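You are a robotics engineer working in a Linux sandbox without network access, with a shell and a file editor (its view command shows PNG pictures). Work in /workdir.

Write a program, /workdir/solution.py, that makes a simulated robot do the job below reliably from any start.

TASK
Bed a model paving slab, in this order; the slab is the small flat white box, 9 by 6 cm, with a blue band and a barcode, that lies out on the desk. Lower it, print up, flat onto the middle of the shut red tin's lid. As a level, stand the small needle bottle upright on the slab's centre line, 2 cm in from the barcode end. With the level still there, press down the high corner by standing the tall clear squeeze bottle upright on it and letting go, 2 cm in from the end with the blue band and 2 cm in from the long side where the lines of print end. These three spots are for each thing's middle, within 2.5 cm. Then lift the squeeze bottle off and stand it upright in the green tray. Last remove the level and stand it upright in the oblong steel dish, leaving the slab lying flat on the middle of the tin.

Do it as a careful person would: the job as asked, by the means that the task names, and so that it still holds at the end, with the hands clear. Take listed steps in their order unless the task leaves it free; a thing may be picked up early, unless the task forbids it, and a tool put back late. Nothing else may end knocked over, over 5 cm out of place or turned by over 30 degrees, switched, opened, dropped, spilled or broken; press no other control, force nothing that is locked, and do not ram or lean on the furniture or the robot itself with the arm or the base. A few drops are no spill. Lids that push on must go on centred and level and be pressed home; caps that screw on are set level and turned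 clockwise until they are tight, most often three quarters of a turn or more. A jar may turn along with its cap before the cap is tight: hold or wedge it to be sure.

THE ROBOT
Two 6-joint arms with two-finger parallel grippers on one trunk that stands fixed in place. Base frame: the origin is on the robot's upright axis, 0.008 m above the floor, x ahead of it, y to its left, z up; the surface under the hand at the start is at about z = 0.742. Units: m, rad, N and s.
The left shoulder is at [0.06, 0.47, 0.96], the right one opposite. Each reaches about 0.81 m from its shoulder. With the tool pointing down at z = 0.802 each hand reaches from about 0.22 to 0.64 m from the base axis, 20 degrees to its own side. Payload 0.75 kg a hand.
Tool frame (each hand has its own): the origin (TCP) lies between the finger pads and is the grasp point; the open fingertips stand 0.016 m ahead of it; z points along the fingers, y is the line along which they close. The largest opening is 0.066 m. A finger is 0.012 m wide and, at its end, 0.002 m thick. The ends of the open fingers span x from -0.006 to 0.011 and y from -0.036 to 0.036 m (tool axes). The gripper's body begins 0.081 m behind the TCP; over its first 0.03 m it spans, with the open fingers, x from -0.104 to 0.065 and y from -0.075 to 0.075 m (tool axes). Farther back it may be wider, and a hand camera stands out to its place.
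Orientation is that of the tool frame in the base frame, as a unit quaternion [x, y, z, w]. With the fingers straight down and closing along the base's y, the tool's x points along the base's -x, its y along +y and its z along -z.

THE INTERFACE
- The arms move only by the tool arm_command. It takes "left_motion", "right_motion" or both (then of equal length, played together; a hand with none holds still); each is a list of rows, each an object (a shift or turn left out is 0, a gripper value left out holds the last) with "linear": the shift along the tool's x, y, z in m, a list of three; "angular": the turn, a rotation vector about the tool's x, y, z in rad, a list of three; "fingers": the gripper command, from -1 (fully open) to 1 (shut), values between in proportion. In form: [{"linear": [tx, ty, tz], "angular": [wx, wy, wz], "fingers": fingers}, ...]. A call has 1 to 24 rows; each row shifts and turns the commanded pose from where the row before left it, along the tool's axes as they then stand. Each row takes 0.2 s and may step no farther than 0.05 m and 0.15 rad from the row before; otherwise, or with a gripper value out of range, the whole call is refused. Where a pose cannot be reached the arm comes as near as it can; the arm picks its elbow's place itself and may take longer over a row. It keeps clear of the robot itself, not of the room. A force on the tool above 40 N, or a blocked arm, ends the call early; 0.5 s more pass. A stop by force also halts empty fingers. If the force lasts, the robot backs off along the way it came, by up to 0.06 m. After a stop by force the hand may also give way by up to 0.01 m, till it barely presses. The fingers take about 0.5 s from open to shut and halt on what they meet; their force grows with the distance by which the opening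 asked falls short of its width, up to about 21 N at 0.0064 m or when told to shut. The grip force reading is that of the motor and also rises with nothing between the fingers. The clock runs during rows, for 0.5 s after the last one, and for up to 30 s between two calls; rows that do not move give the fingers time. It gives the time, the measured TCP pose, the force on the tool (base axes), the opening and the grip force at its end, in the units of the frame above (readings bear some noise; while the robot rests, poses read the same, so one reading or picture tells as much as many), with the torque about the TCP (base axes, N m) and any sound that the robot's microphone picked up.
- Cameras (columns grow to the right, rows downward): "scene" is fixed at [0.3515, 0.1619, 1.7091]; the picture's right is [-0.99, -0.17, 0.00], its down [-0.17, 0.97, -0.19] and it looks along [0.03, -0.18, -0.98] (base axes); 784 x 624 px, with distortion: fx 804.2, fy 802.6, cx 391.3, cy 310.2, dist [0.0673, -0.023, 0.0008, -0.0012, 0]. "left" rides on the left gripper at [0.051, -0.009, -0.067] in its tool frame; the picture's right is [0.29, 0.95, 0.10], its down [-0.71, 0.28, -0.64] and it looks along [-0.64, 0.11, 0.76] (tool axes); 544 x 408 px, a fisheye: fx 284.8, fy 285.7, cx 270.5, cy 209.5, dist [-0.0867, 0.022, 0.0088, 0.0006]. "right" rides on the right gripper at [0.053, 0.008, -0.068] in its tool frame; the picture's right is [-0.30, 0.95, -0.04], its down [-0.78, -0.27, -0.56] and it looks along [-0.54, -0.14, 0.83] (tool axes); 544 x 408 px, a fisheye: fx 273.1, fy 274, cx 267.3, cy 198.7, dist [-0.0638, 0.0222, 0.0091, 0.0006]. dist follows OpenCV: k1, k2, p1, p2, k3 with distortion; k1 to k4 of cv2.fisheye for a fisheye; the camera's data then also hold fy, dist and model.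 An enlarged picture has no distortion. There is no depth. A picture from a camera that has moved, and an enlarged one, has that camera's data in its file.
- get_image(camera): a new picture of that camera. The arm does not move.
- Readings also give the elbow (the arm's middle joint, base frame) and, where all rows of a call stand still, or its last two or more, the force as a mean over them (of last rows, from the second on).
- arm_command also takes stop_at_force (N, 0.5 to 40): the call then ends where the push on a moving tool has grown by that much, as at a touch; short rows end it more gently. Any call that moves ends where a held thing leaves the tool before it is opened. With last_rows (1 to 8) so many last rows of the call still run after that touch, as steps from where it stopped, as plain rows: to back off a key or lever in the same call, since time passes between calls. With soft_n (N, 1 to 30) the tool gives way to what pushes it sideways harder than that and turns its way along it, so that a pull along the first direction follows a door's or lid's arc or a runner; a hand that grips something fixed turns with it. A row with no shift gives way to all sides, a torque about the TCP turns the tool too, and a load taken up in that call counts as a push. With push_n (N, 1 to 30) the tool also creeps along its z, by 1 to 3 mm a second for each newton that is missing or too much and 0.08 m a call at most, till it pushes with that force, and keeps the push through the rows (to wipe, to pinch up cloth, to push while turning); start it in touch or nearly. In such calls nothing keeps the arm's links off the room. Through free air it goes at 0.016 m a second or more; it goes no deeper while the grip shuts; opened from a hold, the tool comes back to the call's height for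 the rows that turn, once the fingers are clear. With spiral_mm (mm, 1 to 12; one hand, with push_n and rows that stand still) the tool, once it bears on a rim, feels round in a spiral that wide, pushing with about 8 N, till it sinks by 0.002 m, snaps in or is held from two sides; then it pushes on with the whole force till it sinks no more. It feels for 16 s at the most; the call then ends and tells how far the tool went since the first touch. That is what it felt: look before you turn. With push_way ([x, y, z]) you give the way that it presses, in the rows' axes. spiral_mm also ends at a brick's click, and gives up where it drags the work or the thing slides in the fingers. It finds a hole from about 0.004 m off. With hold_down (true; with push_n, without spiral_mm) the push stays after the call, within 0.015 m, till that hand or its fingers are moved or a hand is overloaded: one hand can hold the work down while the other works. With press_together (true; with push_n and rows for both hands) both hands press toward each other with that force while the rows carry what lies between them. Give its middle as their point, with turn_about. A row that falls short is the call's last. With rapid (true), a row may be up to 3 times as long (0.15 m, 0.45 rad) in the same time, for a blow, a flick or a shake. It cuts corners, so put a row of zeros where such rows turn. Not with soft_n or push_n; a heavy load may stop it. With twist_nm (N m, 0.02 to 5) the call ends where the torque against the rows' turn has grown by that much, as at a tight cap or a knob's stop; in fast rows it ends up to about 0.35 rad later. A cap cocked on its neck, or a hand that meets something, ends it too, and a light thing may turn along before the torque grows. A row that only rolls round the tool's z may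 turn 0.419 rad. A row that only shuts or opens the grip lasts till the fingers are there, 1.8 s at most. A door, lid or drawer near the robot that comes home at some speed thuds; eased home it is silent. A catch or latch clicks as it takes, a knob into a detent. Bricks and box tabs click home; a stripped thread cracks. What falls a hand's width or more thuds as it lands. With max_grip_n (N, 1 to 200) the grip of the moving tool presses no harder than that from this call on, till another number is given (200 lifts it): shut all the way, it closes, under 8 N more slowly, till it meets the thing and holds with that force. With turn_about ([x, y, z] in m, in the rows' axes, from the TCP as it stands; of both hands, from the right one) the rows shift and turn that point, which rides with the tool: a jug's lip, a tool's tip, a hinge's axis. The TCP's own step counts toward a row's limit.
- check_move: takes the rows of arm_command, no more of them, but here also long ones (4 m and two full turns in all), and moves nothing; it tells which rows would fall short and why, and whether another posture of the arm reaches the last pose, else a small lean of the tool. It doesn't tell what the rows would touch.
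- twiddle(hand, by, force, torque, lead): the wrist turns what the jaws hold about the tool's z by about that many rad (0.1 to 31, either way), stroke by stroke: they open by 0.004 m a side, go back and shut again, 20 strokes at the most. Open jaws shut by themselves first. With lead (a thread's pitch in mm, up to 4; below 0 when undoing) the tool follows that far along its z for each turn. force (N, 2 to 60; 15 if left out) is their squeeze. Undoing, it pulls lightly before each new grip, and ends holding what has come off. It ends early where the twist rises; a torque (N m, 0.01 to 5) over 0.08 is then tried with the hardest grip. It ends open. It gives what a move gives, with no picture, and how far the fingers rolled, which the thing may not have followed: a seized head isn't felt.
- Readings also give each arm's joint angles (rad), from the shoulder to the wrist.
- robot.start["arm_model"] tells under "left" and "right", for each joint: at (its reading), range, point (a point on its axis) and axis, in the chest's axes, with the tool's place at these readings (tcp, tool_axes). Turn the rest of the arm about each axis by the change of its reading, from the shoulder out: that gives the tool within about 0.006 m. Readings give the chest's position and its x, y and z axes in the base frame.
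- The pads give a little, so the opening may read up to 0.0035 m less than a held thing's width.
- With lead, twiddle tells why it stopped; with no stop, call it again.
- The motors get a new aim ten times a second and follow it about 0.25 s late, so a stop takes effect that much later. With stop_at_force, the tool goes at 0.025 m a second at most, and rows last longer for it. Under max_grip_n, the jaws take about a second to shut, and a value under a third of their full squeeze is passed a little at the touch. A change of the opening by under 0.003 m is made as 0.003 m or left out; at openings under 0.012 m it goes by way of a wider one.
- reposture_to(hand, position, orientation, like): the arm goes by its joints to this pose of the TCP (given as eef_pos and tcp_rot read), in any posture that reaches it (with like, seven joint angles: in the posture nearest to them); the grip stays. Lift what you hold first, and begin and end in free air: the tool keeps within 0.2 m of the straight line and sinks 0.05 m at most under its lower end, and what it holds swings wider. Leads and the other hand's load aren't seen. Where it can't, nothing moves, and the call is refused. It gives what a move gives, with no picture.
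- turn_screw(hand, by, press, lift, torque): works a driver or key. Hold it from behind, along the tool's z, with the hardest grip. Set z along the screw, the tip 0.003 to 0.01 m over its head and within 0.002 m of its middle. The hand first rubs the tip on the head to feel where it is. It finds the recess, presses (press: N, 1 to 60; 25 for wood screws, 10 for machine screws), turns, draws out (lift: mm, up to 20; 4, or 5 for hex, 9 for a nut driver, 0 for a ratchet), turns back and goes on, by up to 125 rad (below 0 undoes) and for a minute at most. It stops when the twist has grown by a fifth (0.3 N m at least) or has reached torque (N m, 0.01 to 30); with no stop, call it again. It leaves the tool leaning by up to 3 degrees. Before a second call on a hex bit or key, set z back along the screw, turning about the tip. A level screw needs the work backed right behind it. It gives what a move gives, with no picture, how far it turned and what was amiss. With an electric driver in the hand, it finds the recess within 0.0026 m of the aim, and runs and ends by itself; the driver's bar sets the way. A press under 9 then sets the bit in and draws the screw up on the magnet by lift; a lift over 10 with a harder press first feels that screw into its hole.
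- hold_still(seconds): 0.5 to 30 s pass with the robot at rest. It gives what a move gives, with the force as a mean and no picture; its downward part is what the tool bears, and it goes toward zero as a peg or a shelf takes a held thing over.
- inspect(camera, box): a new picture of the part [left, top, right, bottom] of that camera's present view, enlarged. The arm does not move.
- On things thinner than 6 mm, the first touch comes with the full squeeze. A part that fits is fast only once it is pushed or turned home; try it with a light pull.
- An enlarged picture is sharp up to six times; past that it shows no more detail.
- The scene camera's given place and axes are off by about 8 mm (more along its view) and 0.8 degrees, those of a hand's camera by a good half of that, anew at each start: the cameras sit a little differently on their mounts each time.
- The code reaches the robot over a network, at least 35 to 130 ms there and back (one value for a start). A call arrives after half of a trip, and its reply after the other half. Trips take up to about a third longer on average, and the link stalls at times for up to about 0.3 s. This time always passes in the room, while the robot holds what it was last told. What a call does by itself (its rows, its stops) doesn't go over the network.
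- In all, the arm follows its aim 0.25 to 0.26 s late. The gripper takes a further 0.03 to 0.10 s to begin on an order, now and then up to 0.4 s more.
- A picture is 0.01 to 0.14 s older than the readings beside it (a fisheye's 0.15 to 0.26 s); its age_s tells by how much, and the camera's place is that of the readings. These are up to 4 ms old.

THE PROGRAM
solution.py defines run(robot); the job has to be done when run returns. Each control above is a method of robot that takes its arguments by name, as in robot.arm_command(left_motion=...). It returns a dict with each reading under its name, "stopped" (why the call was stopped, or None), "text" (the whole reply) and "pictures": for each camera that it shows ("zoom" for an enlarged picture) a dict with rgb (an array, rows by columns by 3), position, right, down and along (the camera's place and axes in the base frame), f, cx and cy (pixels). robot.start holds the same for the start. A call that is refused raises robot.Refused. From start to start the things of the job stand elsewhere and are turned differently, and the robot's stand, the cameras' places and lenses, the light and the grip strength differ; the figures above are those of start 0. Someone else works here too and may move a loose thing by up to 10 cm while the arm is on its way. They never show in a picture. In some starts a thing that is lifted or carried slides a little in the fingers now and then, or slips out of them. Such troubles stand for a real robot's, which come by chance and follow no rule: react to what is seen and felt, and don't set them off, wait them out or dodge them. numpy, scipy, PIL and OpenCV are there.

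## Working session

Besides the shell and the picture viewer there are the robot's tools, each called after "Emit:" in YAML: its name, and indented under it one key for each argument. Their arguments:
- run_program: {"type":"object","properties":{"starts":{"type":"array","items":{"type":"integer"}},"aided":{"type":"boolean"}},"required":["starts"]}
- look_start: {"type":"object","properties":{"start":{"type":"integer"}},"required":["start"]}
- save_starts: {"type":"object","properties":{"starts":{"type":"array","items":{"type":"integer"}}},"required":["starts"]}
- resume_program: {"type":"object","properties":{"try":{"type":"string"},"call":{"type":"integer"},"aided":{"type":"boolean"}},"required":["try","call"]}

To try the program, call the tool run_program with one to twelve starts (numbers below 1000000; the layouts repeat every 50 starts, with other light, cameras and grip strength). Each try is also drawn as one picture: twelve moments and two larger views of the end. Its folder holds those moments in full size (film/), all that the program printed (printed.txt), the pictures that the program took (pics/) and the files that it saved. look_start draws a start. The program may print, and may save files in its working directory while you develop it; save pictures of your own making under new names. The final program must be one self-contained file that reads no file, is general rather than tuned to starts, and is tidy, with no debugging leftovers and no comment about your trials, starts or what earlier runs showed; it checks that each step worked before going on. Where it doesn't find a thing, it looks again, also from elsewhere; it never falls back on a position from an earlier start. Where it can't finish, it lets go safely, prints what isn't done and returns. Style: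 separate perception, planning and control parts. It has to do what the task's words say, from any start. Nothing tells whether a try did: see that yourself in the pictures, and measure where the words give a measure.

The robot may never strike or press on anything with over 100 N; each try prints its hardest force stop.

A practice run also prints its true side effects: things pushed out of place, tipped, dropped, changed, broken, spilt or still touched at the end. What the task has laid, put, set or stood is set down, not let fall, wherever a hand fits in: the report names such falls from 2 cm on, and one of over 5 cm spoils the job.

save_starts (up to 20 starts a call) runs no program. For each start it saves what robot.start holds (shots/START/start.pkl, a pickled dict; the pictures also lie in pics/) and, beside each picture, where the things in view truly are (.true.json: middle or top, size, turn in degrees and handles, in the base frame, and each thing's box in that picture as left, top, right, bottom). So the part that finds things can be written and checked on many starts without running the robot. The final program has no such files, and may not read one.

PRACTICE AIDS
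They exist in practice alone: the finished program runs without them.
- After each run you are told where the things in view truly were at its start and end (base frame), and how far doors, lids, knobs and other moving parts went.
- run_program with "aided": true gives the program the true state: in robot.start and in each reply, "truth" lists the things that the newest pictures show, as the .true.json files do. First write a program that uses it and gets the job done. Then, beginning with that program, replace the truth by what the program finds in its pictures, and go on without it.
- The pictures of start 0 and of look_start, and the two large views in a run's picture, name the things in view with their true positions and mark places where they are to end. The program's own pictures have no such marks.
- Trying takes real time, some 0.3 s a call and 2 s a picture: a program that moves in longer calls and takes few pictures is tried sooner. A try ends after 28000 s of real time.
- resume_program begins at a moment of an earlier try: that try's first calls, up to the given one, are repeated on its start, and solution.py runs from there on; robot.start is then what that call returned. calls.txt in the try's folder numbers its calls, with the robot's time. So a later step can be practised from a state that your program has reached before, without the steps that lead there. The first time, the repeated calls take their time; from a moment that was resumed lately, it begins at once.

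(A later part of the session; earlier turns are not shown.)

```bash
cd /workdir && ls runs | tail -20 && wc -l src/*.py && cat src/3_eyes.py
```

```text
020_start157
020_start158
020_start159
020_start160
020_start161
021_start150
022_start150
023_start150
024_start162
024_start163
024_start164
024_start165
024_start166
024_start167
024_start168
024_start169
024_start170
024_start171
024_start172
024_start173
  317 src/1_shapes.py
  478 src/2_vision.py
  188 src/3_eyes.py
  245 src/4_plan.py
  179 src/5_control.py
  300 src/6_job.py
 1707 total

class Eyes:
    """Takes pictures and keeps the world up to date with them."""

    def __init__(self, robot, world, arms):
        self.robot, self.world, self.arms = robot, world, arms
        self.last_views, self.fingertip_views = {}, dict.fromkeys(arms, 0)
        self.band = 0.0  # the evidence that the slab's +y end is the blue one

    def hand_view(self, arm):
        """A hand's picture; it first tells where the fingers are, or how the load sits in them."""
        view = View(self.robot.get_image(camera=arm.hand)['pictures'][arm.hand], arm.hand, arm.reading)
        bodies = [finger_points(side, arm.opening) for side in (1, -1)]
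        if arm.load:
            across = turn(x=np.pi / 2)  # a load can only slide and turn in the plane between the pads
            lower = inv(arm.tool) @ shift(z=-arm.load.height / 8) @ arm.tool @ arm.held
            found = sight(view, across @ self.world.lens(view), arm.load, across @ lower, 0.024, 24)
            if found:
                arm.held = self.world.lens(view) @ found.seen
            bodies.append(carry(arm.held, arm.load.body))
        elif arm.opening > FULL_OPENING - 0.001 and self.fingertip_views[arm.hand] < 2:
            tips = sight_fingertips(view, inv(self.world.lens(view)))
            self.fingertip_views[arm.hand] += bool(self.take_in(view, tips))
        self.last_views[arm.hand] = view.behind([carry(inv(self.world.lens(view)), body) for body in bodies], 4)
        return self.last_views[arm.hand]

    def scene_view(self):
        view = View(self.robot.get_image(camera='scene')['pictures']['scene'], 'scene')
        cube, bodies = grid(*[[-0.035, 0.035]] * 3), []
        for arm in self.arms.values():
            elbow, wrist, tool = arm.linkage.frames(arm.angles)
            bodies += [np.r_[arm.linkage.shoulder + cube, carry(elbow, cube)],
                       np.r_[carry(elbow, cube), carry(wrist, cube)], carry(tool, hand_points(arm.lens, arm.opening))]
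        return view.behind([carry(inv(view.told), body) for body in bodies], 3)

    def enlarged(self, view, shape, place):
        """A new, enlarged view of a thing at a place and of what is next to it."""
        seen = inv(self.world.camera(view)) @ place @ shift(z=shape.height / 2)
        reach = norm(shape.hull - shape.height / 2 * UP, axis=1).max() + 0.03
        half = min(reach * resolution(view, seen), 0.45 * view.focal[0])
        middle = np.clip(view.pixels(seen[:3, 3]), half, view.size - half)
        box = np.int32([*middle - half, *middle + half]).tolist()
        picture = self.robot.inspect(camera=view.eye, box=box)['pictures']['zoom']
        shrink = max(1, picture['f'] / norm(seen[:3, 3]) / 2700)
        return View(picture, view.eye, view.reading, shrink).within(view)

    def near(self, view, shape, place, radius=0.014):
        """The sighting of a thing near a place, apart from what taller things hide; or None."""
        camera = self.world.camera(view)
        points = carry(place, shape.body)
        if (view.shows(view.pixels(carry(inv(camera), points))).mean() < 0.15
                or resolution(view, inv(camera) @ place) < (1300 if isinstance(shape, Bottle) else 450)):
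            return None
        others = [carry(there, other.body) for other, there in self.world.places().items() if other is not shape]
        view = view.behind([carry(inv(camera), body) for body in others if body[:, 2].max() > points[:, 2].max()], 2)
        return sight(view, camera, shape, place, radius, 0 if isinstance(shape, Bottle) and stands(place) else 6)

    def candidates(self, view, shape, rest, spots, turns, count):
        """The places at which a thing's looks and size fit best."""
        return scan(view, self.world.camera(view), shape, search_score, rest, spots, turns, count, 0.02)

    def find(self, view, shape, rest, spots, count):
        """Whether a thing rests at any of the spots; if so, it is taken to be there."""
        if isinstance(shape, Box):
            turns, flips = np.radians(np.arange(0, 180, 6)), (0, np.pi)
        else:
            turns, flips = (0,) if stands(rest) else np.radians(np.arange(0, 360, 6)), (0,)
        for place in self.candidates(view, shape, rest, spots, turns, count):
            close = self.enlarged(view, shape, place) if view.eye == 'scene' or isinstance(shape, Bottle) else view
            found = strongest(self.near(close, shape, spun(place, flip), 0.02) for flip in flips)
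            if found and found.support > shape.sure + 0.1 and found.visible > 0.45 and self.adopt(found, rest):
                return True
        return False

    def take_in(self, view, sightings):
        """Fuse sightings, then read which way round the slab is; gives the things that were seen."""
        sightings = list(filter(None, sightings))
        seen = self.world.absorb(view, sightings)
        for each in sightings:
            if each.shape is SLAB and SLAB in seen:
                self.band += band_contrast(view, each.seen) * (each.visible > 0.9)
                if self.band < 0:
                    self.band = -self.band
                    self.world.rests[SLAB] = self.world.rests[SLAB] @ turn(z=np.pi)
        return seen

    def check(self, view, shapes):
        """Which of the things a view shows at their places."""
        return self.take_in(view, [self.near(view, shape, place)
                                   for shape, place in self.world.places().items() if shape in shapes])

    def adopt(self, found, rest):
        """Take a thing to be where a search has found it; False if that doesn't fit the other pictures."""
        world, view, shape = self.world, found.view, found.shape
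        world.put(shape, settled(world.camera(view) @ found.seen, rest))
        if shape is SLAB:
            self.band = 0.0
        if shape not in self.take_in(view, [found]):
            world.lose(shape)
        elif shape is LEVEL:
            angle = tether_turn(view, inv(world.camera(view)) @ world.place(LEVEL))
            world.rests[LEVEL] = world.rests[LEVEL] @ turn(z=angle)
        return shape in world.rests

    def look(self, arm, wanted=None):
        """Look with a hand's camera, and harder for a wanted thing; gives the things that were seen."""
        view = self.hand_view(arm)
        seen = self.check(view, THINGS)
        if wanted and wanted not in seen:
            place = self.world.place(wanted)
            if isinstance(wanted, Bottle):
                seen |= self.check(self.enlarged(view, wanted, place), [wanted])
            elif self.find(view, wanted, shift(z=place[2, 3]), place[:2, 3] + disc(0.12, 0.003), 2):
                seen.add(wanted)
        return seen

    def first_look(self, arm):
        """Look with a hand whose readings may still be far off, near things first; gives those that were seen."""
        world, view, seen = self.world, self.hand_view(arm), set()
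        boxes = [shape for shape in world.rests if isinstance(shape, Box)]
        for shape in sorted(boxes, key=lambda box: norm((world.place(box) - world.camera(view))[:3, 3])):
            place = world.place(shape)
            rest, spots = shift(*-place[:2, 3]) @ place, place[:2, 3] + disc(0.03 if seen else 0.08, 0.003)
            found = strongest(self.near(view, shape, each) for each in
                              self.candidates(view, shape, rest, spots, np.radians(np.arange(-10, 11, 5)), 2))
            if found and found.clear:
                seen |= self.take_in(view, [found])
        return seen

    def would_show(self, arm, shape, tool):
        """The share of a thing that a hand's camera would show past its fingers and load, from a pose."""
        view = self.last_views[arm.hand]
        seen = inv(tool @ self.world.lens(view)) @ self.world.place(shape)
        return view.shows(view.pixels(carry(seen, shape.body))).mean()

    def survey(self, shapes):
        """Look over the desk with the scene camera; gives those of the things that weren't found."""
        world, view = self.world, self.scene_view()
        seen = self.check(view, [shape for shape in THINGS if isinstance(shape, Box)])
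        for shape in (PRESS, LEVEL):
            if shape in shapes and shape in world.rests and shape not in seen:
                seen |= self.check(self.enlarged(view, shape, world.place(shape)), [shape, SLAB])
        for shape in set(shapes) - seen:
            world.lose(shape)
        world.desk = DeskMap(view, world.camera(view))
        missing = [shape for shape in shapes
                   if shape not in seen and not self.search(view, shape, world.desk.likely_spots(shape))]
        world.desk.leave_out(world.places())
        return missing

    def search_below(self, arm, shape):
        """Whether a hand's camera finds a thing on the desk around it."""
        view = self.hand_view(arm)
        self.check(view, THINGS)
        camera = self.world.camera(view)
        spots = camera[:2, 3] + disc(0.17, DeskMap.STEP)
        return self.search(view, shape, spots[view.shows(view.pixels(carry(inv(camera), on_desk(spots))))])

    def search(self, view, shape, spots):
        """Search a view for a thing, at those spots of the desk that are within reach, and on the flat things."""
        places = self.world.places()
        spots = spots[np.min([arm.linkage.reach(spots) for arm in self.arms.values()], axis=0) < 0.85]
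        for other, place in places.items():
            if place[2, 3] < 0.0005:
                spots = spots[other.beside(carry(inv(place), on_desk(spots))) > shape.width / 3]
        if shape is SLAB and TIN in places:
            if self.find(view, SLAB, shift(z=TIN.height), places[TIN][:2, 3] + disc(0.045, 0.003), 1):
                return True
        if self.find(view, shape, np.eye(4), spots, 5):
            return True
        if isinstance(shape, Box):
            return False
        beds = [(0, spots)] + [(box.floor, places[box][:2, 3] + disc(norm(box.half), DeskMap.STEP))
                               for box in (TRAY, TIN) if box in places]
        return self.find_on_top(view, shape) or any(self.find(view, shape, shift(z=height) @ shape.lying, bed, 3)
                                                    for height, bed in beds)

    def find_on_top(self, view, bottle):
        """Whether a bottle stands on or in one of the flat things; if so, it is taken to be there."""
        for box in (SLAB, DISH, TRAY, TIN):
            if box in self.world.rests:
                top = self.world.place(box) @ shift(z=box.floor)
                found = self.near(self.enlarged(view, TRAY, top), bottle, top, norm(box.half))
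                if found and self.adopt(found, shift(z=top[2, 3])):
                    if box.beside(carry(inv(top), self.world.place(bottle)[:3, 3])) < 0:
                        return True
                    self.world.lose(bottle)
        return False
```

```bash
cd /workdir && cat src/6_job.py
```

```text
# =============================================================================
# The job
# =============================================================================

LEVEL_SPOT, PRESS_SPOT = (0.0, -0.025), (0.010, 0.025)  # on the slab: +y is the blue end, +x where the lines end

Step = namedtuple('Step', 'thing support spot leeway')
STEPS = (Step(SLAB, TIN, (0, 0), 0), Step(LEVEL, SLAB, LEVEL_SPOT, 0), Step(PRESS, SLAB, PRESS_SPOT, 0),
         Step(PRESS, TRAY, (0, 0), 0.03), Step(LEVEL, DISH, (0, 0), 0))
TOLERANCE = 0.017
ROUNDS, REPEATS = 35, 4  # the job is given up after so many looks, or when one trouble has come so often
SETBACKS = (Trouble, ValueError, cv2.error)  # a fit that breaks down on an odd picture counts as a trouble too


def aside(thing):
    """The step that sets a thing down anywhere on the bare desk."""
    return Step(thing, None, None, None)


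class Job:
    """Takes the steps in their order, and looks after each whether it holds."""

    def __init__(self, robot):
        chest = np.array(robot.start['chest position'])
        self.world = World({hand: Linkage(robot.start['arm_model'][hand], chest) for hand in ('left', 'right')})
        self.arms = {hand: Arm(robot, hand, self.world) for hand in self.world.linkages}
        self.eyes = Eyes(robot, self.world, self.arms)
        self.left, self.pressed, self.shunned, self.regrips = list(STEPS), False, [], 0

    def planner(self):
        return Planner(self.world, self.arms, self.shunned)

    def target(self, step):
        return self.world.place(step.support) @ shift(*step.spot, step.support.floor)

    def places_for(self, step, start, hand):
        """The places that do for a step, each with its cost."""
        if step.support is None:
            return self.planner().free_places(step.thing, start, [hand])
        offsets = grid([-0.5, 0, 0.5], [-1, 0, 1]) if step.leeway else np.zeros((1, 2))
        return [(norm(offset), self.target(step) @ shift(*step.leeway * offset)) for offset in offsets]

    def holds(self, step):
        place = self.world.place(step.thing)
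        off = (place - self.target(step))[:3, 3]
        return stands(place) and abs(off[2]) < 0.003 and norm(off) < TOLERANCE + step.leeway

    def stands_on(self, bottle, box):
        return box.beside(carry(inv(self.world.place(box)), self.world.place(bottle)[:3, 3])) < 0

    def steps_left(self):
        """The steps that are still to do; where an earlier one has come undone, it is taken again."""
        bedded, levelled, pressing, press_away, level_away = map(self.holds, STEPS)
        self.pressed = bedded and levelled and pressing or self.pressed and (levelled or press_away)
        if self.pressed:
            return [step for step in (*STEPS[3:], STEPS[0]) if not self.holds(step)]
        if bedded and levelled:
            return list(STEPS[2:])
        in_the_way = [aside(bottle) for bottle in ((PRESS,) if bedded else (PRESS, LEVEL))
                      if self.stands_on(bottle, SLAB) or self.stands_on(bottle, TIN)]
        return in_the_way + list(STEPS[int(bedded):])

    def park(self, but=None):
        for arm in self.arms.values():
            if arm is not but:
                arm.park()

    def survey(self):
        """Find all things: with the scene camera, with it again, and then with the hands' cameras."""
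        self.park()
        missing = self.eyes.survey(THINGS)
        for shape in missing and self.eyes.survey(missing):
            self.look_around(shape)

    def look_around(self, shape):
        """Search the desk with the hands' cameras, first where the thing was last known to be."""
        for spot in self.planner().tour(self.world.part(shape)[:2]):
            arm = self.arms[self.planner().nearest_hand(spot)]
            self.park(but=arm)
            if arm.hand not in self.world.trusted:
                self.calibrate(arm)
            arm.travel(self.planner().route(arm, self.planner().lookout(arm.hand, spot)))
            if self.eyes.search_below(arm, shape):
                self.world.desk.leave_out(self.world.places())
                return
        raise Trouble(f'the {shape.name} is nowhere to be seen')

    def calibrate(self, arm):
        """Look at the flat things from two sides, which tells how far this arm's readings are off."""
        spots = [place[:3, 3] for shape, place in self.world.places().items() if shape in (TIN, SLAB, DISH)]
        seen = []
        for side in (-0.7, 0.7, 0) if spots else ():
            spot = np.mean(sorted(spots, key=arm.linkage.reach)[:2 if side else 1], axis=0)
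            arm.travel(self.planner().route(arm, self.planner().lookout(arm.hand, spot, side)))
            seen += self.eyes.first_look(arm)
            if side > 0 and len(seen) > 2:
                break
        if seen:
            self.world.trusted.add(arm.hand)

    def confirm(self, arm, shape, expected):
        """Look whether a thing is still about where it is expected."""
        if shape not in self.eyes.look(arm, shape):
            raise Trouble(f"the hand's camera doesn't show the {shape.name}")
        if differ(expected, self.world.place(shape)):
            raise Trouble(f'the {shape.name} has moved')

    def approach(self, arm, shape, plan):
        """Bring the fingers to just above their place at a thing, watching it; gives the tool's pose there."""
        world, expected = self.world, self.world.place(shape)
        arm.travel(self.planner().route(arm, expected @ plan.grip @ shift(z=-HOVER)))
        self.confirm(arm, shape, expected)
        arm.set_fingers(plan.opening)
        for back in (0.06, 0.022):
            arm.reach(world.place(shape) @ plan.grip @ shift(z=-back))
            self.confirm(arm, shape, expected)
        return world.place(shape) @ plan.grip

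    def drag(self, arm, plan):
        """Rest the fingertips on the slab and slide it along the desk."""
        start, end = (shift(z=-0.009) @ tool for tool in (self.approach(arm, SLAB, plan), plan.place @ plan.grip))
        arm.follow([arm.line(start), arm.line(end, start)], 0.004)
        self.world.put(SLAB, plan.place)
        self.withdraw(arm, SLAB)

    def pick(self, arm, shape, plan):
        """Grip a thing and lift it; gives how far it has slid in the fingers."""
        tool = self.approach(arm, shape, plan)
        above = tool @ shift(z=-0.018)
        arm.follow([arm.line(above), arm.line(tool, above)], 0.005)
        if np.abs(arm.miss(tool)).max() > 0.0075:
            raise Trouble(f"the fingers don't get down beside the {shape.name}")
        arm.relax()
        arm.set_fingers(0)
        if not -0.008 < arm.opening - shape.width < 0.003:
            raise Trouble(f'the fingers missed the {shape.name}')
        gripped = inv(plan.grip @ pose(arm.miss(tool) * [1, 0, 1]))
        arm.load, arm.held = shape, gripped
        self.world.lose(shape)
        arm.travel([arm.line(shift(z=0.03) @ arm.tool)], 0.008)
        self.eyes.look(arm)
        return norm((arm.held - gripped)[:3, 3])

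    def sight_support(self, arm, support):
        """Look for the support past the load: from right above, or else from where it shows best."""
        if support in self.eyes.look(arm, support):
            return
        vantages = [pose(0.09 * side + 0.025 * UP) @ arm.tool for side in circle(8)]
        vantages = [tool for tool in vantages if arm.linkage.allows(self.world.angles(arm.hand, tool))]
        for tool in sorted(vantages, key=lambda each: -self.eyes.would_show(arm, support, each))[:3]:
            arm.travel(self.planner().route(arm, tool)[:2], 0.025)
            if support in self.eyes.look(arm, support):
                return
        raise Trouble(f"the hand's camera doesn't show the {support.name}")

    def bring(self, arm, step, place):
        """Carry the load over its place, following the support if that has moved; gives the place."""
        world = self.world
        for _ in range(3):
            self.hover(arm, place)
            if step.support is None:
                self.eyes.look(arm)
                return place
            before = world.place(step.support)
            self.sight_support(arm, step.support)
            if not differ(before, world.place(step.support)):
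                return shift(*(world.place(step.support) @ inv(before) @ place - place)[:3, 3]) @ place
            place = self.delivery(arm, step)
        raise Trouble(f'the {step.support.name} keeps moving')

    def hover(self, arm, place):
        """Carry the load to a little above a place, unless it is there."""
        tool = shift(z=0.035) @ place @ inv(arm.held)
        if differ(arm.tool, tool):
            arm.travel(self.planner().route(arm, tool), 0.025)

    def delivery(self, arm, step):
        plan = self.planner().delivery(arm, self.places_for(step, arm.tool @ arm.held, arm.hand))
        if plan is NO_PLAN:
            raise Trouble(f'no way to set the {step.thing.name} down')
        return plan.place

    def lower(self, arm, place):
        """Lower the load onto a place until it is seen to rest there, level."""
        for _ in range(3):
            arm.reach(shift(z=0.01) @ place @ inv(arm.held), pace=0.008)
            arm.feel_down(place @ inv(arm.held))
            self.eyes.look(arm)
            off = inv(place) @ arm.tool @ arm.held
            if np.abs(off[:3, 3]).max() < 0.008 and off[2, 2] > np.cos(0.1):
                return
        raise Trouble(f"the {arm.load.name} doesn't come to rest")

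    def put(self, arm, step, place):
        """Carry the load to a place and set it down there."""
        place = self.bring(arm, step, place)
        self.hover(arm, place)
        self.set_down(arm, place)

    def set_down(self, arm, place):
        """Lower the load onto a place below it and let go."""
        self.lower(arm, place)
        shape, arm.load = arm.load, None
        self.world.put(shape, settled(arm.tool @ arm.held, place), [0.002, 0.002, 0.03])
        arm.set_fingers(OPENINGS[shape], 3)
        self.withdraw(arm, shape)

    def withdraw(self, arm, shape):
        """Draw the fingers back from a thing, look how it is left, and lift the hand."""
        arm.travel([arm.line(arm.tool @ shift(z=-HOVER))], 0.012)
        self.eyes.look(arm, shape)
        self.rise(arm)

    def rise(self, arm):
        arm.travel([arm.line(shift(z=max(0, 0.24 - arm.tool[2, 3])) @ arm.tool)], 0.02)
        if arm.opening < FULL_OPENING - 0.001:
            arm.set_fingers(FULL_OPENING)

    def take(self, step):
        """Take a step, or the first part of it where that needs another hand or grip."""
        planner, start = self.planner(), self.world.place(step.thing)
        plan = planner.drag() if step.thing is SLAB and start[2, 3] < 0.001 else NO_PLAN
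        if plan is NO_PLAN:
            plan = planner.transfer(step.thing, self.places_for(step, start, planner.nearest_hand(start[:3, 3])))
        if plan is NO_PLAN:
            raise Trouble(f'no way to move the {step.thing.name} to its place')
        arm = self.arms[plan.hand]
        self.park(but=arm)
        if plan.hand not in self.world.trusted:
            self.calibrate(arm)
            return
        self.shunned.append((plan.hand, start @ plan.grip))
        if plan.opening == DRAG_OPENING:
            self.drag(arm, plan)
        elif self.pick(arm, step.thing, plan) > 0.012 and self.regrips < REPEATS:
            print(f'Trouble: the {step.thing.name} slid in the fingers.')
            self.regrips += 1
            self.set_down(arm, start)
        else:
            self.shunned[-1] = plan.hand, plan.place @ plan.grip
            self.put(arm, step if stands(plan.place) and plan.place[2, 3] > 0 else aside(step.thing), plan.place)
        self.shunned.pop()

    def free_hands(self):
        """After a trouble, set down what is still held and draw the hands back."""
        for arm in self.arms.values():
            if arm.load:
                arm.set_fingers(0)
                if arm.opening > 0.7 * arm.load.width:
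                    self.eyes.look(arm)
                    self.put(arm, aside(arm.load), self.delivery(arm, aside(arm.load)))
                else:
                    self.world.put(arm.load, settled(arm.tool @ arm.held, pose()))
                    self.world.lose(arm.load)
                arm.load = None
            if arm.opening < FULL_OPENING - 0.001:
                arm.set_fingers(max(arm.opening + 0.025, OPENINGS[LEVEL]), 3)
            if not arm.parked:
                if arm.tool[2, 3] < 0.15:
                    arm.travel([arm.line(arm.tool @ shift(z=-0.08))], 0.012)
                self.rise(arm)

    def give_up(self):
        """Free the hands, draw the arms back and tell what isn't done."""
        for _ in range(3):
            try:
                self.free_hands()
                self.park()
                break
            except SETBACKS as trouble:
                print(f'Trouble: {trouble}.')
        for step in self.left:
            if step.support:
                print(f'Not done: the {step.thing.name} is still to go to the {step.support.name}.')

    def work(self):
        troubles, troubled = Counter(), False
        for _ in range(ROUNDS):
            try:
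                if troubled:
                    self.free_hands()
                troubled = False
                self.survey()
                self.left = self.steps_left()
                if not self.left:
                    print('Done.')
                    return
                self.take(self.left[0])
            except SETBACKS as trouble:
                print(f'Trouble: {trouble}.')
                troubles[str(trouble)] += 1
                troubled = True
                if troubles[str(trouble)] == REPEATS:
                    break
        self.give_up()


def run(robot):
    Job(robot).work()
```

```bash
cd /workdir && cat src/2_vision.py
```

```text
# =============================================================================
# Perception: outlines in one picture
# =============================================================================

def edge_directions(tones):
    """For each pixel the doubled direction across its edge, as long as that stands out from its surroundings."""
    tones = cv2.GaussianBlur(tones + 1.0 * (tones - tones.mean(axis=2, keepdims=True)), (0, 0), 0.8)
    down, right = np.gradient(tones, axis=(0, 1))
    xx, yy, xy = (np.sum(product, axis=2) for product in (right * right, down * down, right * down))
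    around = np.maximum(cv2.GaussianBlur(xx + yy, (0, 0), 2.0) * 1.5, xx + yy) + 2 * np.median(xx + yy) + 1e-9
    return cv2.GaussianBlur(np.dstack([xx - yy, 2 * xy]) / around[..., None], (0, 0), 0.8)


def doubled(directions):
    x, y = np.moveaxis(directions, -1, 0)
    return np.stack([x * x - y * y, 2 * x * y], -1)


class View:
    """A picture with its lens, and maps of how its colours differ from the bare desk's."""

    def __init__(self, picture, eye, reading=None, shrink=1):
        self.eye, self.reading = eye, reading
        axes = np.c_[picture['right'], picture['down'], picture['along']]
        self.told = pose(picture['position'], Rotation.from_matrix(axes).as_matrix())
        self.fisheye, self.distortion = picture.get('model') == 'fisheye', picture.get('dist')
        self.focal = np.array([picture['f'], picture.get('fy', picture['f'])]) / shrink
        self.centre = (np.array([picture['cx'], picture['cy']]) + 0.5) / shrink - 0.5
        rgb = cv2.resize(np.float32(picture['rgb']), None, fx=1 / shrink, fy=1 / shrink,
                         interpolation=cv2.INTER_AREA)
        self.size = np.array(rgb.shape[1::-1])
        tones = np.log(cv2.GaussianBlur(rgb, (0, 0), 0.7) + 8)
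        red, green, blue = tones.transpose(2, 0, 1)
        light = (red + green + blue) / 3
        cool = blue - (red + green) / 2
        warm = red - green + cool / 4
        desk = np.abs(warm) <= max(0.22, np.percentile(np.abs(warm), 5))
        desk &= light >= np.percentile(light[desk], 80) - 0.7
        desk &= cool <= np.percentile(cool[desk], 5) + 0.22
        light, cool, warm = (value - np.median(value[desk]) for value in (light, cool, warm))
        self.maps = {'rgb': rgb, 'dark': -light, 'red': warm / 0.6, 'green': -warm / 0.4,
                     'pale': cool / 0.45 - np.abs(warm) / 0.35, 'blue': blue - red,
                     'edges': edge_directions(tones), 'hidden': np.zeros_like(light)}
        if self.fisheye:
            field = np.zeros_like(light)
            cv2.fillConvexPoly(field, np.int32(self.pixels(circle(36) + 0.55 * UP)), 1.0)
            self.maps['hidden'] = 1 - field

    def pixels(self, points):
        """Where points of the camera's frame show in the picture."""
        x, y, z = np.moveaxis(points, -1, 0)
        if self.fisheye:
            away = np.maximum(np.hypot(x, y), 1e-9)
            angle = np.minimum(np.arctan2(away, z), 1.6)
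            scale = angle * np.polyval([*self.distortion[::-1], 1], angle * angle) / away
            x, y = x * scale, y * scale
        else:
            x, y = np.clip([x, y] / np.maximum(z, 1e-3), -1, 1)
            if self.distortion is not None:
                k1, k2, p1, p2, k3 = self.distortion
                square = x * x + y * y
                scale = 1 + square * (k1 + square * (k2 + square * k3)) + 2 * (p1 * y + p2 * x)
                x, y = x * scale + p2 * square, y * scale + p1 * square
        return np.stack([x, y], -1) * self.focal + self.centre

    def sample(self, name, pixels):
        """A map's values at pixels; beyond the picture everything counts as hidden."""
        source, rows = self.maps[name], np.float32(pixels).reshape(-1, pixels.shape[-2], 2)
        border = cv2.BORDER_CONSTANT if name == 'hidden' else cv2.BORDER_REPLICATE
        values = [cv2.remap(source, part, None, cv2.INTER_LINEAR, borderMode=border, borderValue=1.0)
                  for part in np.array_split(rows, 1 + len(rows) // 30000)]
        return np.concatenate(values).reshape(pixels.shape[:-1] + source.shape[2:])

    def shows(self, pixels):
        return self.sample('hidden', pixels) == 0

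    def behind(self, bodies, margin):
        """This view without what lies behind some convex bodies, given by points in the camera's frame."""
        view = copy(self)
        view.maps = dict(self.maps, hidden=self.maps['hidden'].copy())
        for points in bodies:
            hull = cv2.convexHull(np.int32(self.pixels(points)))
            cv2.fillConvexPoly(view.maps['hidden'], hull, 1.0)
            cv2.polylines(view.maps['hidden'], [hull], True, 1.0, 2 * margin + 1)
        return view

    def within(self, whole):
        """This enlarged view without what is hidden in the view that it is part of."""
        view, pixels = copy(self), np.dstack(np.meshgrid(*map(np.arange, self.size)))
        rays = np.insert((pixels - self.centre) / self.focal, 2, 1, axis=2)
        hidden = whole.sample('hidden', whole.pixels(carry(inv(whole.told) @ self.told, rays)))
        view.maps = dict(self.maps, hidden=hidden)
        return view


class Sighting:
    """The edges that were found along a shape's outline in one view."""

    def __init__(self, view, shape, seen, points, pixels, normals, visible, support):
        self.view, self.shape = view, shape
        self.seen = seen  # the shape's pose in the camera's frame
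        self.points, self.pixels, self.normals = points, pixels, normals
        self.visible = visible  # the share of the outline that is in view
        self.support = support  # the share of that which shows an edge
        self.weights = inv(np.linalg.cholesky(self.noise()))

    @property
    def strength(self):
        return self.visible * self.support

    @property
    def clear(self):
        return self.visible > 0.6 and self.support > 1.22 * self.shape.sure

    def offsets(self, seen, points):
        return np.sum((self.view.pixels(carry(seen, points)) - self.pixels) * self.normals, axis=-1)

    def noise(self):
        """The edges' covariance: they err singly, in runs, side by side, and with the shape's size and tilt."""
        index, middle = np.arange(len(self.points)), self.points.mean(axis=0)
        warps = np.array([1.012 * np.eye(3), turn(x=0.012)[:3, :3], turn(y=0.012)[:3, :3]])
        flaws = self.offsets(self.seen, middle + (self.points - middle) @ warps) - self.offsets(self.seen, self.points)
        per_side = 0.4 + self.shape.blur * resolution(self.view, self.seen)
        return (0.2 * np.eye(len(index)) + 0.4 * np.exp(-np.abs(index - index[:, None]) / 8) + 0.16
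                + per_side ** 2 * np.exp(4 * (self.normals @ self.normals.T - 1)) + flaws.T @ flaws)

    def misfit(self, seen):
        """How far the edges lie off the outline at a pose, in standard deviations."""
        return self.weights @ self.offsets(seen, self.points)


def colour_score(view, shape, seen, shifts, gap=0.003):
    """How well a shape's colour ends at its outline when it is shifted in the camera's frame, 1 at best."""
    points, normals = shape.outline(inv(seen)[:3, 3])
    probes = carry(seen, [points - gap * normals, points + gap * normals])
    pixels = view.pixels(np.float32(probes) + np.float32(shifts)[:, None, None])
    values = view.sample(shape.colour, pixels)
    contrast = np.clip((values[:, 0] - values[:, 1]) / shape.contrast, -1, 1)
    return np.where(view.sample('hidden', pixels).max(axis=1) > 0, 0.3, contrast).mean(axis=1)


def edge_pixels(view, shape, seen):
    """A shape's edge points, with their pixels and the directions across them in the picture."""
    points, normals = shape.edges(inv(seen)[:3, 3])
    pixels, beside = view.pixels(carry(seen, [points, points + 0.001 * normals]))
    return points, pixels, unit(beside - pixels)


def agreement(view, pixels, normals):
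    """How clearly the picture has an edge at each pixel that runs as the normals ask, 1 at best."""
    found, wanted = view.sample('edges', pixels), np.float32(doubled(normals))
    return np.where(view.shows(pixels), found[..., 0] * wanted[:, 0] + found[..., 1] * wanted[:, 1], 0.15)


def edge_score(view, shape, seen, shifts):
    """How well a shape's edges fit when it is shifted in the camera's frame, about 1 at best."""
    points, _, normals = edge_pixels(view, shape, seen)
    if not len(points):
        return np.zeros(len(shifts))
    pixels = view.pixels(np.float32(carry(seen, points)) + np.float32(shifts)[:, None])
    return 2 * agreement(view, pixels, normals).mean(axis=1)


def match_score(view, shape, seen, shifts):
    """The edge score; for a flat thing its colour counts too, which tells its rim from its foot."""
    score = edge_score(view, shape, seen, shifts)
    return score + 0.4 * colour_score(view, shape, seen, shifts, 0.002) if isinstance(shape, Box) else score


def search_score(view, shape, seen, shifts):
    """The colour score; for a clear bottle, whose colour is faint, its edges count too."""
    score = colour_score(view, shape, seen, shifts)
    return score + edge_score(view, shape, seen, shifts) if isinstance(shape, Bottle) else score


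def scan(view, camera, shape, score, rest, spots, turns, count, apart):
    """The best distinct poses of a shape that rests at one of the spots, in one of the turns."""
    if not len(spots):
        return []
    to_camera = inv(camera)
    tile = 0.15 * norm(camera[:3, 3] - [*spots.mean(axis=0), rest[2, 3]])
    _, groups = np.unique(np.round((spots - spots.mean(axis=0)) / tile), axis=0, return_inverse=True)
    found = []
    for group in np.unique(groups):
        near = spots[groups.ravel() == group]
        middle = near.mean(axis=0)
        for angle in turns:
            seen = to_camera @ shift(*middle) @ turn(z=angle) @ rest
            scores = score(view, shape, seen, (near - middle) @ to_camera[:3, :2].T)
            found.append((scores.max(), shift(*near[scores.argmax()]) @ turn(z=angle) @ rest))
    best = []
    for value, place in sorted(found, key=lambda item: -item[0]):
        if value > 0.4 and len(best) < count and all(norm((place - other)[:2, 3]) > apart for other in best):
            best.append(place)
    return best


def lock_on(view, shape, seen, freedom=(0.003, 0.003, 0.004, 0.02, 0.02, 0.04)):
    """Fit a shape's pose in the camera's frame to the edges near it; None without enough of them."""
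    draws = np.random.default_rng(0).standard_normal((1000, 6))
    middle, spread, pivot = np.zeros(6), np.eye(6), pose(edge_pixels(view, shape, seen)[0].mean(axis=0))

    def moved(change):
        return seen @ pivot @ nudge(change * freedom) @ inv(pivot)

    for _ in range(3):  # the best of many trial poses set the middle and the spread of the next ones
        start = middle
        points, pixels, normals = edge_pixels(view, shape, moved(start))
        slopes = [(view.pixels(carry(moved(start + 0.01 * step), points)) - pixels) / 0.01 for step in np.eye(6)]
        for _ in range(3):
            trials = middle + draws @ np.linalg.cholesky(spread).T
            scores = agreement(view, pixels + np.tensordot(trials - start, slopes, 1), normals).mean(axis=1)
            best = trials[np.argsort(0.004 * np.sum(trials ** 2, axis=1) - scores)[:30]]
            middle, spread = best.mean(axis=0), 1.3 * np.cov(best.T) + 1e-4 * np.eye(6)
    points, pixels, normals = edge_pixels(view, shape, moved(best[0]))
    offsets = np.linspace(-2, 2, 17)
    across = agreement(view, pixels + offsets[:, None, None] * normals, normals)
    peaks, shown = offsets[np.argmax(across - 0.02 * offsets[:, None] ** 2, axis=0)], view.shows(pixels)
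    good = shown & (np.abs(peaks) < 1.4) & (across.max(axis=0) > 0.35)
    if good.sum() < 15:
        return None
    return Sighting(view, shape, moved(best[0]), points[good], (pixels + peaks[:, None] * normals)[good],
                    normals[good], shown.mean(), good.sum() / shown.sum())


def band_contrast(view, seen):
    """How much bluer the slab's +y end is than its other end."""
    band = grid(np.linspace(-0.026, 0.026, 14), np.linspace(0.028, 0.039, 5), [SLAB.height])
    blue = view.sample('blue', view.pixels(carry(seen, [band, band * [1, -1, 1]])))
    return np.subtract(*np.percentile(blue, 75, axis=1))


def tether_turn(view, seen):
    """The turn about its axis at which the needle bottle's tether shows best."""
    knots = LEVEL.tether[1:]
    knots = np.linspace(knots[:-1], knots[1:], 4, endpoint=False).transpose(1, 0, 2).reshape(-1, 3)
    angles, scores = np.radians(np.arange(360)), []
    for angle in angles:
        points = carry(seen @ turn(z=angle), knots)
        aside = unit(np.cross(points, np.gradient(points, axis=0)))
        pixels = view.pixels(points + np.array([0, -0.0035, 0.0035, -0.0011, 0.0011])[:, None, None] * aside)
        on, *off = view.sample('pale', pixels[:3])
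        scores.append(np.clip((on - np.max(off, axis=0)) / 0.3, -0.2, 0.5).mean()
                      + agreement(view, pixels[3:], unit(pixels[4] - pixels[3])).min(axis=0).mean())
    return angles[np.argmax(scores)]


def resolution(view, seen):
    """Pixels to the metre at a pose in the camera's frame."""
    return view.focal[0] / norm(seen[:3, 3])


def sight(view, camera, shape, place, radius, degrees):
    """The best clear sighting of a thing near a place and turned by so many degrees at most, or None."""
    spots = place[:2, 3] + disc(radius, np.clip(1.8 / resolution(view, inv(camera) @ place), 0.0007, 0.002))
    found = [lock_on(view, shape, inv(camera) @ each)
             for each in scan(view, camera, shape, match_score, shift(*-place[:2, 3]) @ place, spots,
                              np.radians(np.arange(-degrees, degrees + 1, 2)), 2, 0.003)]
    found = [each for each in found if each and each.strength > 0.22 and each.support > shape.sure]
    return max(found, key=lambda each: match_score(view, shape, each.seen, [(0, 0, 0)])[0], default=None)


def strongest(sightings):
    return max(filter(None, sightings), key=lambda each: each.strength, default=None)


def sight_fingertips(view, seen):
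    """Sightings of both open fingers, with the tool near the pose seen; none unless both are clear."""
    found = []
    for tip in (Fingertip(1), Fingertip(-1)):
        shifts = np.insert(disc(0.018, 0.0006), 2, 0, axis=1)
        best = shifts[colour_score(view, tip, seen, shifts, gap=0.001).argmax()]
        found.append(lock_on(view, tip, shift(*best) @ seen, (0.001, 0.001, 0.001, 0.02, 0.02, 0.02)))
    return found if all(each and each.strength > 0.8 for each in found) else []


class DeskMap:
    """Where the desk is bare, cluttered or taken by a dark block, as the scene camera shows it."""
    STEP = 0.004
    CORNER = np.array([-0.3, -1.3])
    SHAPE = (325, 650)

    def __init__(self, view, camera):
        self.view, self.camera = view, camera
        self.spots = self.CORNER + self.STEP * np.moveaxis(np.indices(self.SHAPE), 0, -1)
        pixels = view.pixels(carry(inv(camera), on_desk(self.spots)))
        pale, red, dark, hidden = (view.sample(name, pixels) for name in ('pale', 'red', 'dark', 'hidden'))
        self.bare = (pale < 0.55) & (np.abs(red) < 0.25) & (dark < 0.9) & (hidden == 0)
        self.top = np.zeros(self.SHAPE, np.uint8)
        wide = cv2.findNonZero(self.opened(self.bare, 0.03))
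        if wide is not None:
            cv2.fillConvexPoly(self.top, cv2.convexHull(wide), 1)
        self.dark = (dark > 1.0) & (hidden == 0)
        self.gaps = {}
        self.leave_out({})

    def opened(self, mask, size):
        """A mask without its parts that are narrower than size."""
        brush = cv2.getStructuringElement(cv2.MORPH_ELLIPSE, (int(size / self.STEP) | 1,) * 2)
        return cv2.morphologyEx(np.uint8(mask), cv2.MORPH_OPEN, brush)

    def depth(self, mask):
        """How far each cell lies inside a mask."""
        return self.STEP * np.minimum(cv2.distanceTransform(np.uint8(mask), cv2.DIST_L2, 5), 1000)

    def likely_spots(self, shape):
        """The spots on the desk at which a shape's middle may be."""
        near_desk = self.depth(self.top == 0) < 0.03
        if isinstance(shape, Bottle):
            return self.spots[near_desk]
        covered = self.depth(~self.bare) / shape.width
        return self.spots[near_desk & (covered > 0.25) & (covered < 0.9)]

    def leave_out(self, places):
        """Work out the distances to everything but the things at these places."""
        known = np.zeros(self.SHAPE, np.uint8)
        eye = self.camera[:3, 3]
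        for shape, place in places.items():
            points = carry(place, shape.hull)
            shadow = eye[:2] + (points - eye)[:, :2] * eye[2] / (eye[2] - points[:, 2:])
            cv2.fillConvexPoly(known, cv2.convexHull(np.int32((shadow - self.CORNER) / self.STEP)[:, ::-1]), 1)
        known = self.depth(known == 0) < 0.012
        other = ~self.bare & ~known & (self.depth(self.top) > 0.012)
        self.gaps = {'block': self.depth(self.opened(other & self.dark, 0.04) == 0),
                     'clutter': self.depth(self.opened(other, 0.02) == 0),
                     'room': self.depth((self.bare | known) & (self.top > 0))}

    def gap(self, kind, points):
        """Level distance of points to the nearest 'block', 'clutter' or end of free 'room'."""
        cells = np.clip(np.round((points[..., :2] - self.CORNER) / self.STEP), 0, np.subtract(self.SHAPE, 1))
        return self.gaps[kind][tuple(np.moveaxis(cells.astype(int), -1, 0))]


# =============================================================================
# Perception: one estimate from all pictures
# =============================================================================

class World:
    """A Kalman filter over the things' places and the errors of the cameras and the arms."""
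    DRIFT = np.array([0.0012] * 3 + [0.004] * 3)  # what an arm's error varies by with posture
    LOOSE = np.array([0.1, 0.1, 0.5])

    def __init__(self, linkages):
        self.linkages = linkages
        spreads = {'desk': [0.015], 'scene': [0.008, 0.008, 0.013, 0.013, 0.013, 0.008]}
        spreads.update({shape: self.LOOSE for shape in THINGS})
        for hand in linkages:
            spreads[hand, 'joints'] = [0.015, 0.006, 0.006, 0.05, 0.05, 0.06]
            spreads[hand, 'stand'] = [0.003, 0.003, 0.0015, 0.003, 0.003, 0.003]
            spreads[hand, 'lens'] = [0.005] * 3 + [0.006] * 3
            spreads[hand, 'drift'] = self.DRIFT
        ends = np.cumsum([len(spread) for spread in spreads.values()])
        self.slots = {key: np.arange(end - len(spread), end) for (key, spread), end in zip(spreads.items(), ends)}
        self.state = np.zeros(ends[-1])
        self.state[self.slots['desk']] = 0.75  # a usual desk's height, until the cameras have measured it
        self.spread = np.diag(np.concatenate(list(spreads.values())) ** 2)
        self.rests = {}  # how each known thing rests: its height and its posture
        self.last_reading = {}
        self.trusted = {'scene'}  # the cameras whose errors are known well enough to work by
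        self.desk = None

    def part(self, key, state=None):
        return (self.state if state is None else state)[self.slots[key]]

    def stand(self, hand, state=None):
        shoulder = self.linkages[hand].shoulder
        return (pose(shoulder - self.part('desk', state) * UP)
                @ nudge(self.part((hand, 'stand'), state)) @ pose(-shoulder))

    def tool(self, hand, angles, state=None):
        """Where a tool truly is when its arm reads these angles."""
        tool = self.linkages[hand].tool(angles + self.part((hand, 'joints'), state))
        return self.stand(hand, state) @ tool @ nudge(self.part((hand, 'drift'), state))

    def angles(self, hand, tool):
        """The angles that an arm reads when its tool truly is at this pose."""
        tool = inv(self.stand(hand)) @ tool @ inv(nudge(self.part((hand, 'drift'))))
        return self.linkages[hand].angles(tool) - self.part((hand, 'joints'))

    def lens(self, view, state=None):
        """A hand's camera in its tool's frame, or the scene camera in the base frame."""
        told = view.told if view.eye == 'scene' else inv(view.reading) @ view.told
        error = self.part('scene' if view.eye == 'scene' else (view.eye, 'lens'), state)
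        return pose(told[:3, 3] + error[:3], turn(*error[3:])[:3, :3] @ told[:3, :3])

    def camera(self, view, state=None):
        if view.eye == 'scene':
            return pose(-self.part('desk', state) * UP) @ self.lens(view, state)
        return self.tool(view.eye, self.linkages[view.eye].angles(view.reading), state) @ self.lens(view, state)

    def place(self, shape, state=None):
        x, y, angle = self.part(shape, state)
        return shift(x, y) @ turn(z=angle) @ self.rests[shape]

    def places(self):
        return {shape: self.place(shape) for shape in self.rests}

    def put(self, shape, place, spread=LOOSE):
        """Forget where a thing was, and take it to be near this place."""
        angle = heading(place)
        self.state[self.slots[shape]] = [*place[:2, 3], angle]
        self.rests[shape] = turn(z=-angle) @ shift(*-place[:2, 3]) @ place
        self.spread = self.loosened(self.spread, shape, spread)

    def lose(self, shape):
        self.rests.pop(shape, None)

    def loosened(self, spread, shape, by=LOOSE):
        spread, slots = spread.copy(), self.slots[shape]
        spread[slots, :] = spread[:, slots] = 0
        spread[slots, slots] = np.square(by)
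        if isinstance(shape, Bottle) and self.rests[shape][2, 2] > 0.9:
            spread[slots[2], slots[2]] = 1e-8  # a round outline tells no turn
        return spread

    def absorb(self, view, sightings):
        """Fuse one view's sightings; from a trusted camera, a clear one that doesn't fit means a move."""
        if view.eye != 'scene':
            self.let_drift(view)
        for each in sightings:
            if each.shape in THINGS:
                self.spread[self.slots[each.shape], self.slots[each.shape]] += 0.0003 ** 2
        sightings, spread, moved = list(sightings), self.spread, set()
        while sightings:
            surprise, state, new_spread = self.fuse(view, sightings, spread)
            suspects = [each for each in sightings if each.shape in THINGS]
            if surprise < 18 + 5 * len(sightings) or not suspects:
                self.state, self.spread = state, new_spread
                break
            odd = min(suspects, key=lambda one: self.fuse(view, [s for s in sightings if s is not one], spread)[0])
            if odd.shape not in moved and odd.clear and view.eye in self.trusted:
                moved.add(odd.shape)
            else:
                moved.discard(odd.shape)
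                sightings.remove(odd)
            spread = self.spread
            for shape in moved:
                spread = self.loosened(spread, shape)
        return {each.shape for each in sightings}

    def let_drift(self, view):
        step = inv(self.last_reading.get(view.eye, view.reading)) @ view.reading
        self.last_reading[view.eye] = view.reading
        kept = np.exp(-0.02 - norm(step[:3, 3]) / 0.3 - norm(rotation_vector(step)) / 2)
        slots = self.slots[view.eye, 'drift']
        self.state[slots] *= kept
        self.spread[slots, :] *= kept
        self.spread[:, slots] *= kept
        self.spread[slots, slots] += (1 - kept ** 2) * self.DRIFT ** 2

    def fuse(self, view, sightings, spread):
        """An iterated Kalman update: how surprising the sightings are, the new state and its spread."""
        if not sightings:
            return 0.0, self.state, spread

        def misfit(state):
            to_camera = inv(self.camera(view, state))
            return np.concatenate([each.misfit(to_camera @ self.place(each.shape, state) if each.shape in THINGS
                                               else inv(self.lens(view, state))) for each in sightings])

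        keys = ['scene'] if view.eye == 'scene' else [(view.eye, k) for k in ('joints', 'stand', 'lens', 'drift')]
        keys += ['desk'] + [each.shape for each in sightings if each.shape in THINGS]
        slots = np.concatenate([self.slots[key] for key in keys])
        state = self.state
        for _ in range(5):
            off = misfit(state)
            slopes = np.array([misfit(state + 1e-6 * step) - off for step in np.eye(len(state))[slots]]).T / 1e-6
            news = slopes @ (state - self.state)[slots] - off
            shared = spread[:, slots] @ slopes.T
            weights = inv(slopes @ shared[slots] + np.eye(len(off)))
            state, before = self.state + shared @ weights @ news, state
            if np.abs(state - before).max() < 1e-3:
                break
        surprise = news @ weights @ news - sum(np.sum(each.misfit(each.seen) ** 2) for each in sightings)
        spread = spread - shared @ weights @ shared.T
        return surprise, state, (spread + spread.T) / 2
```

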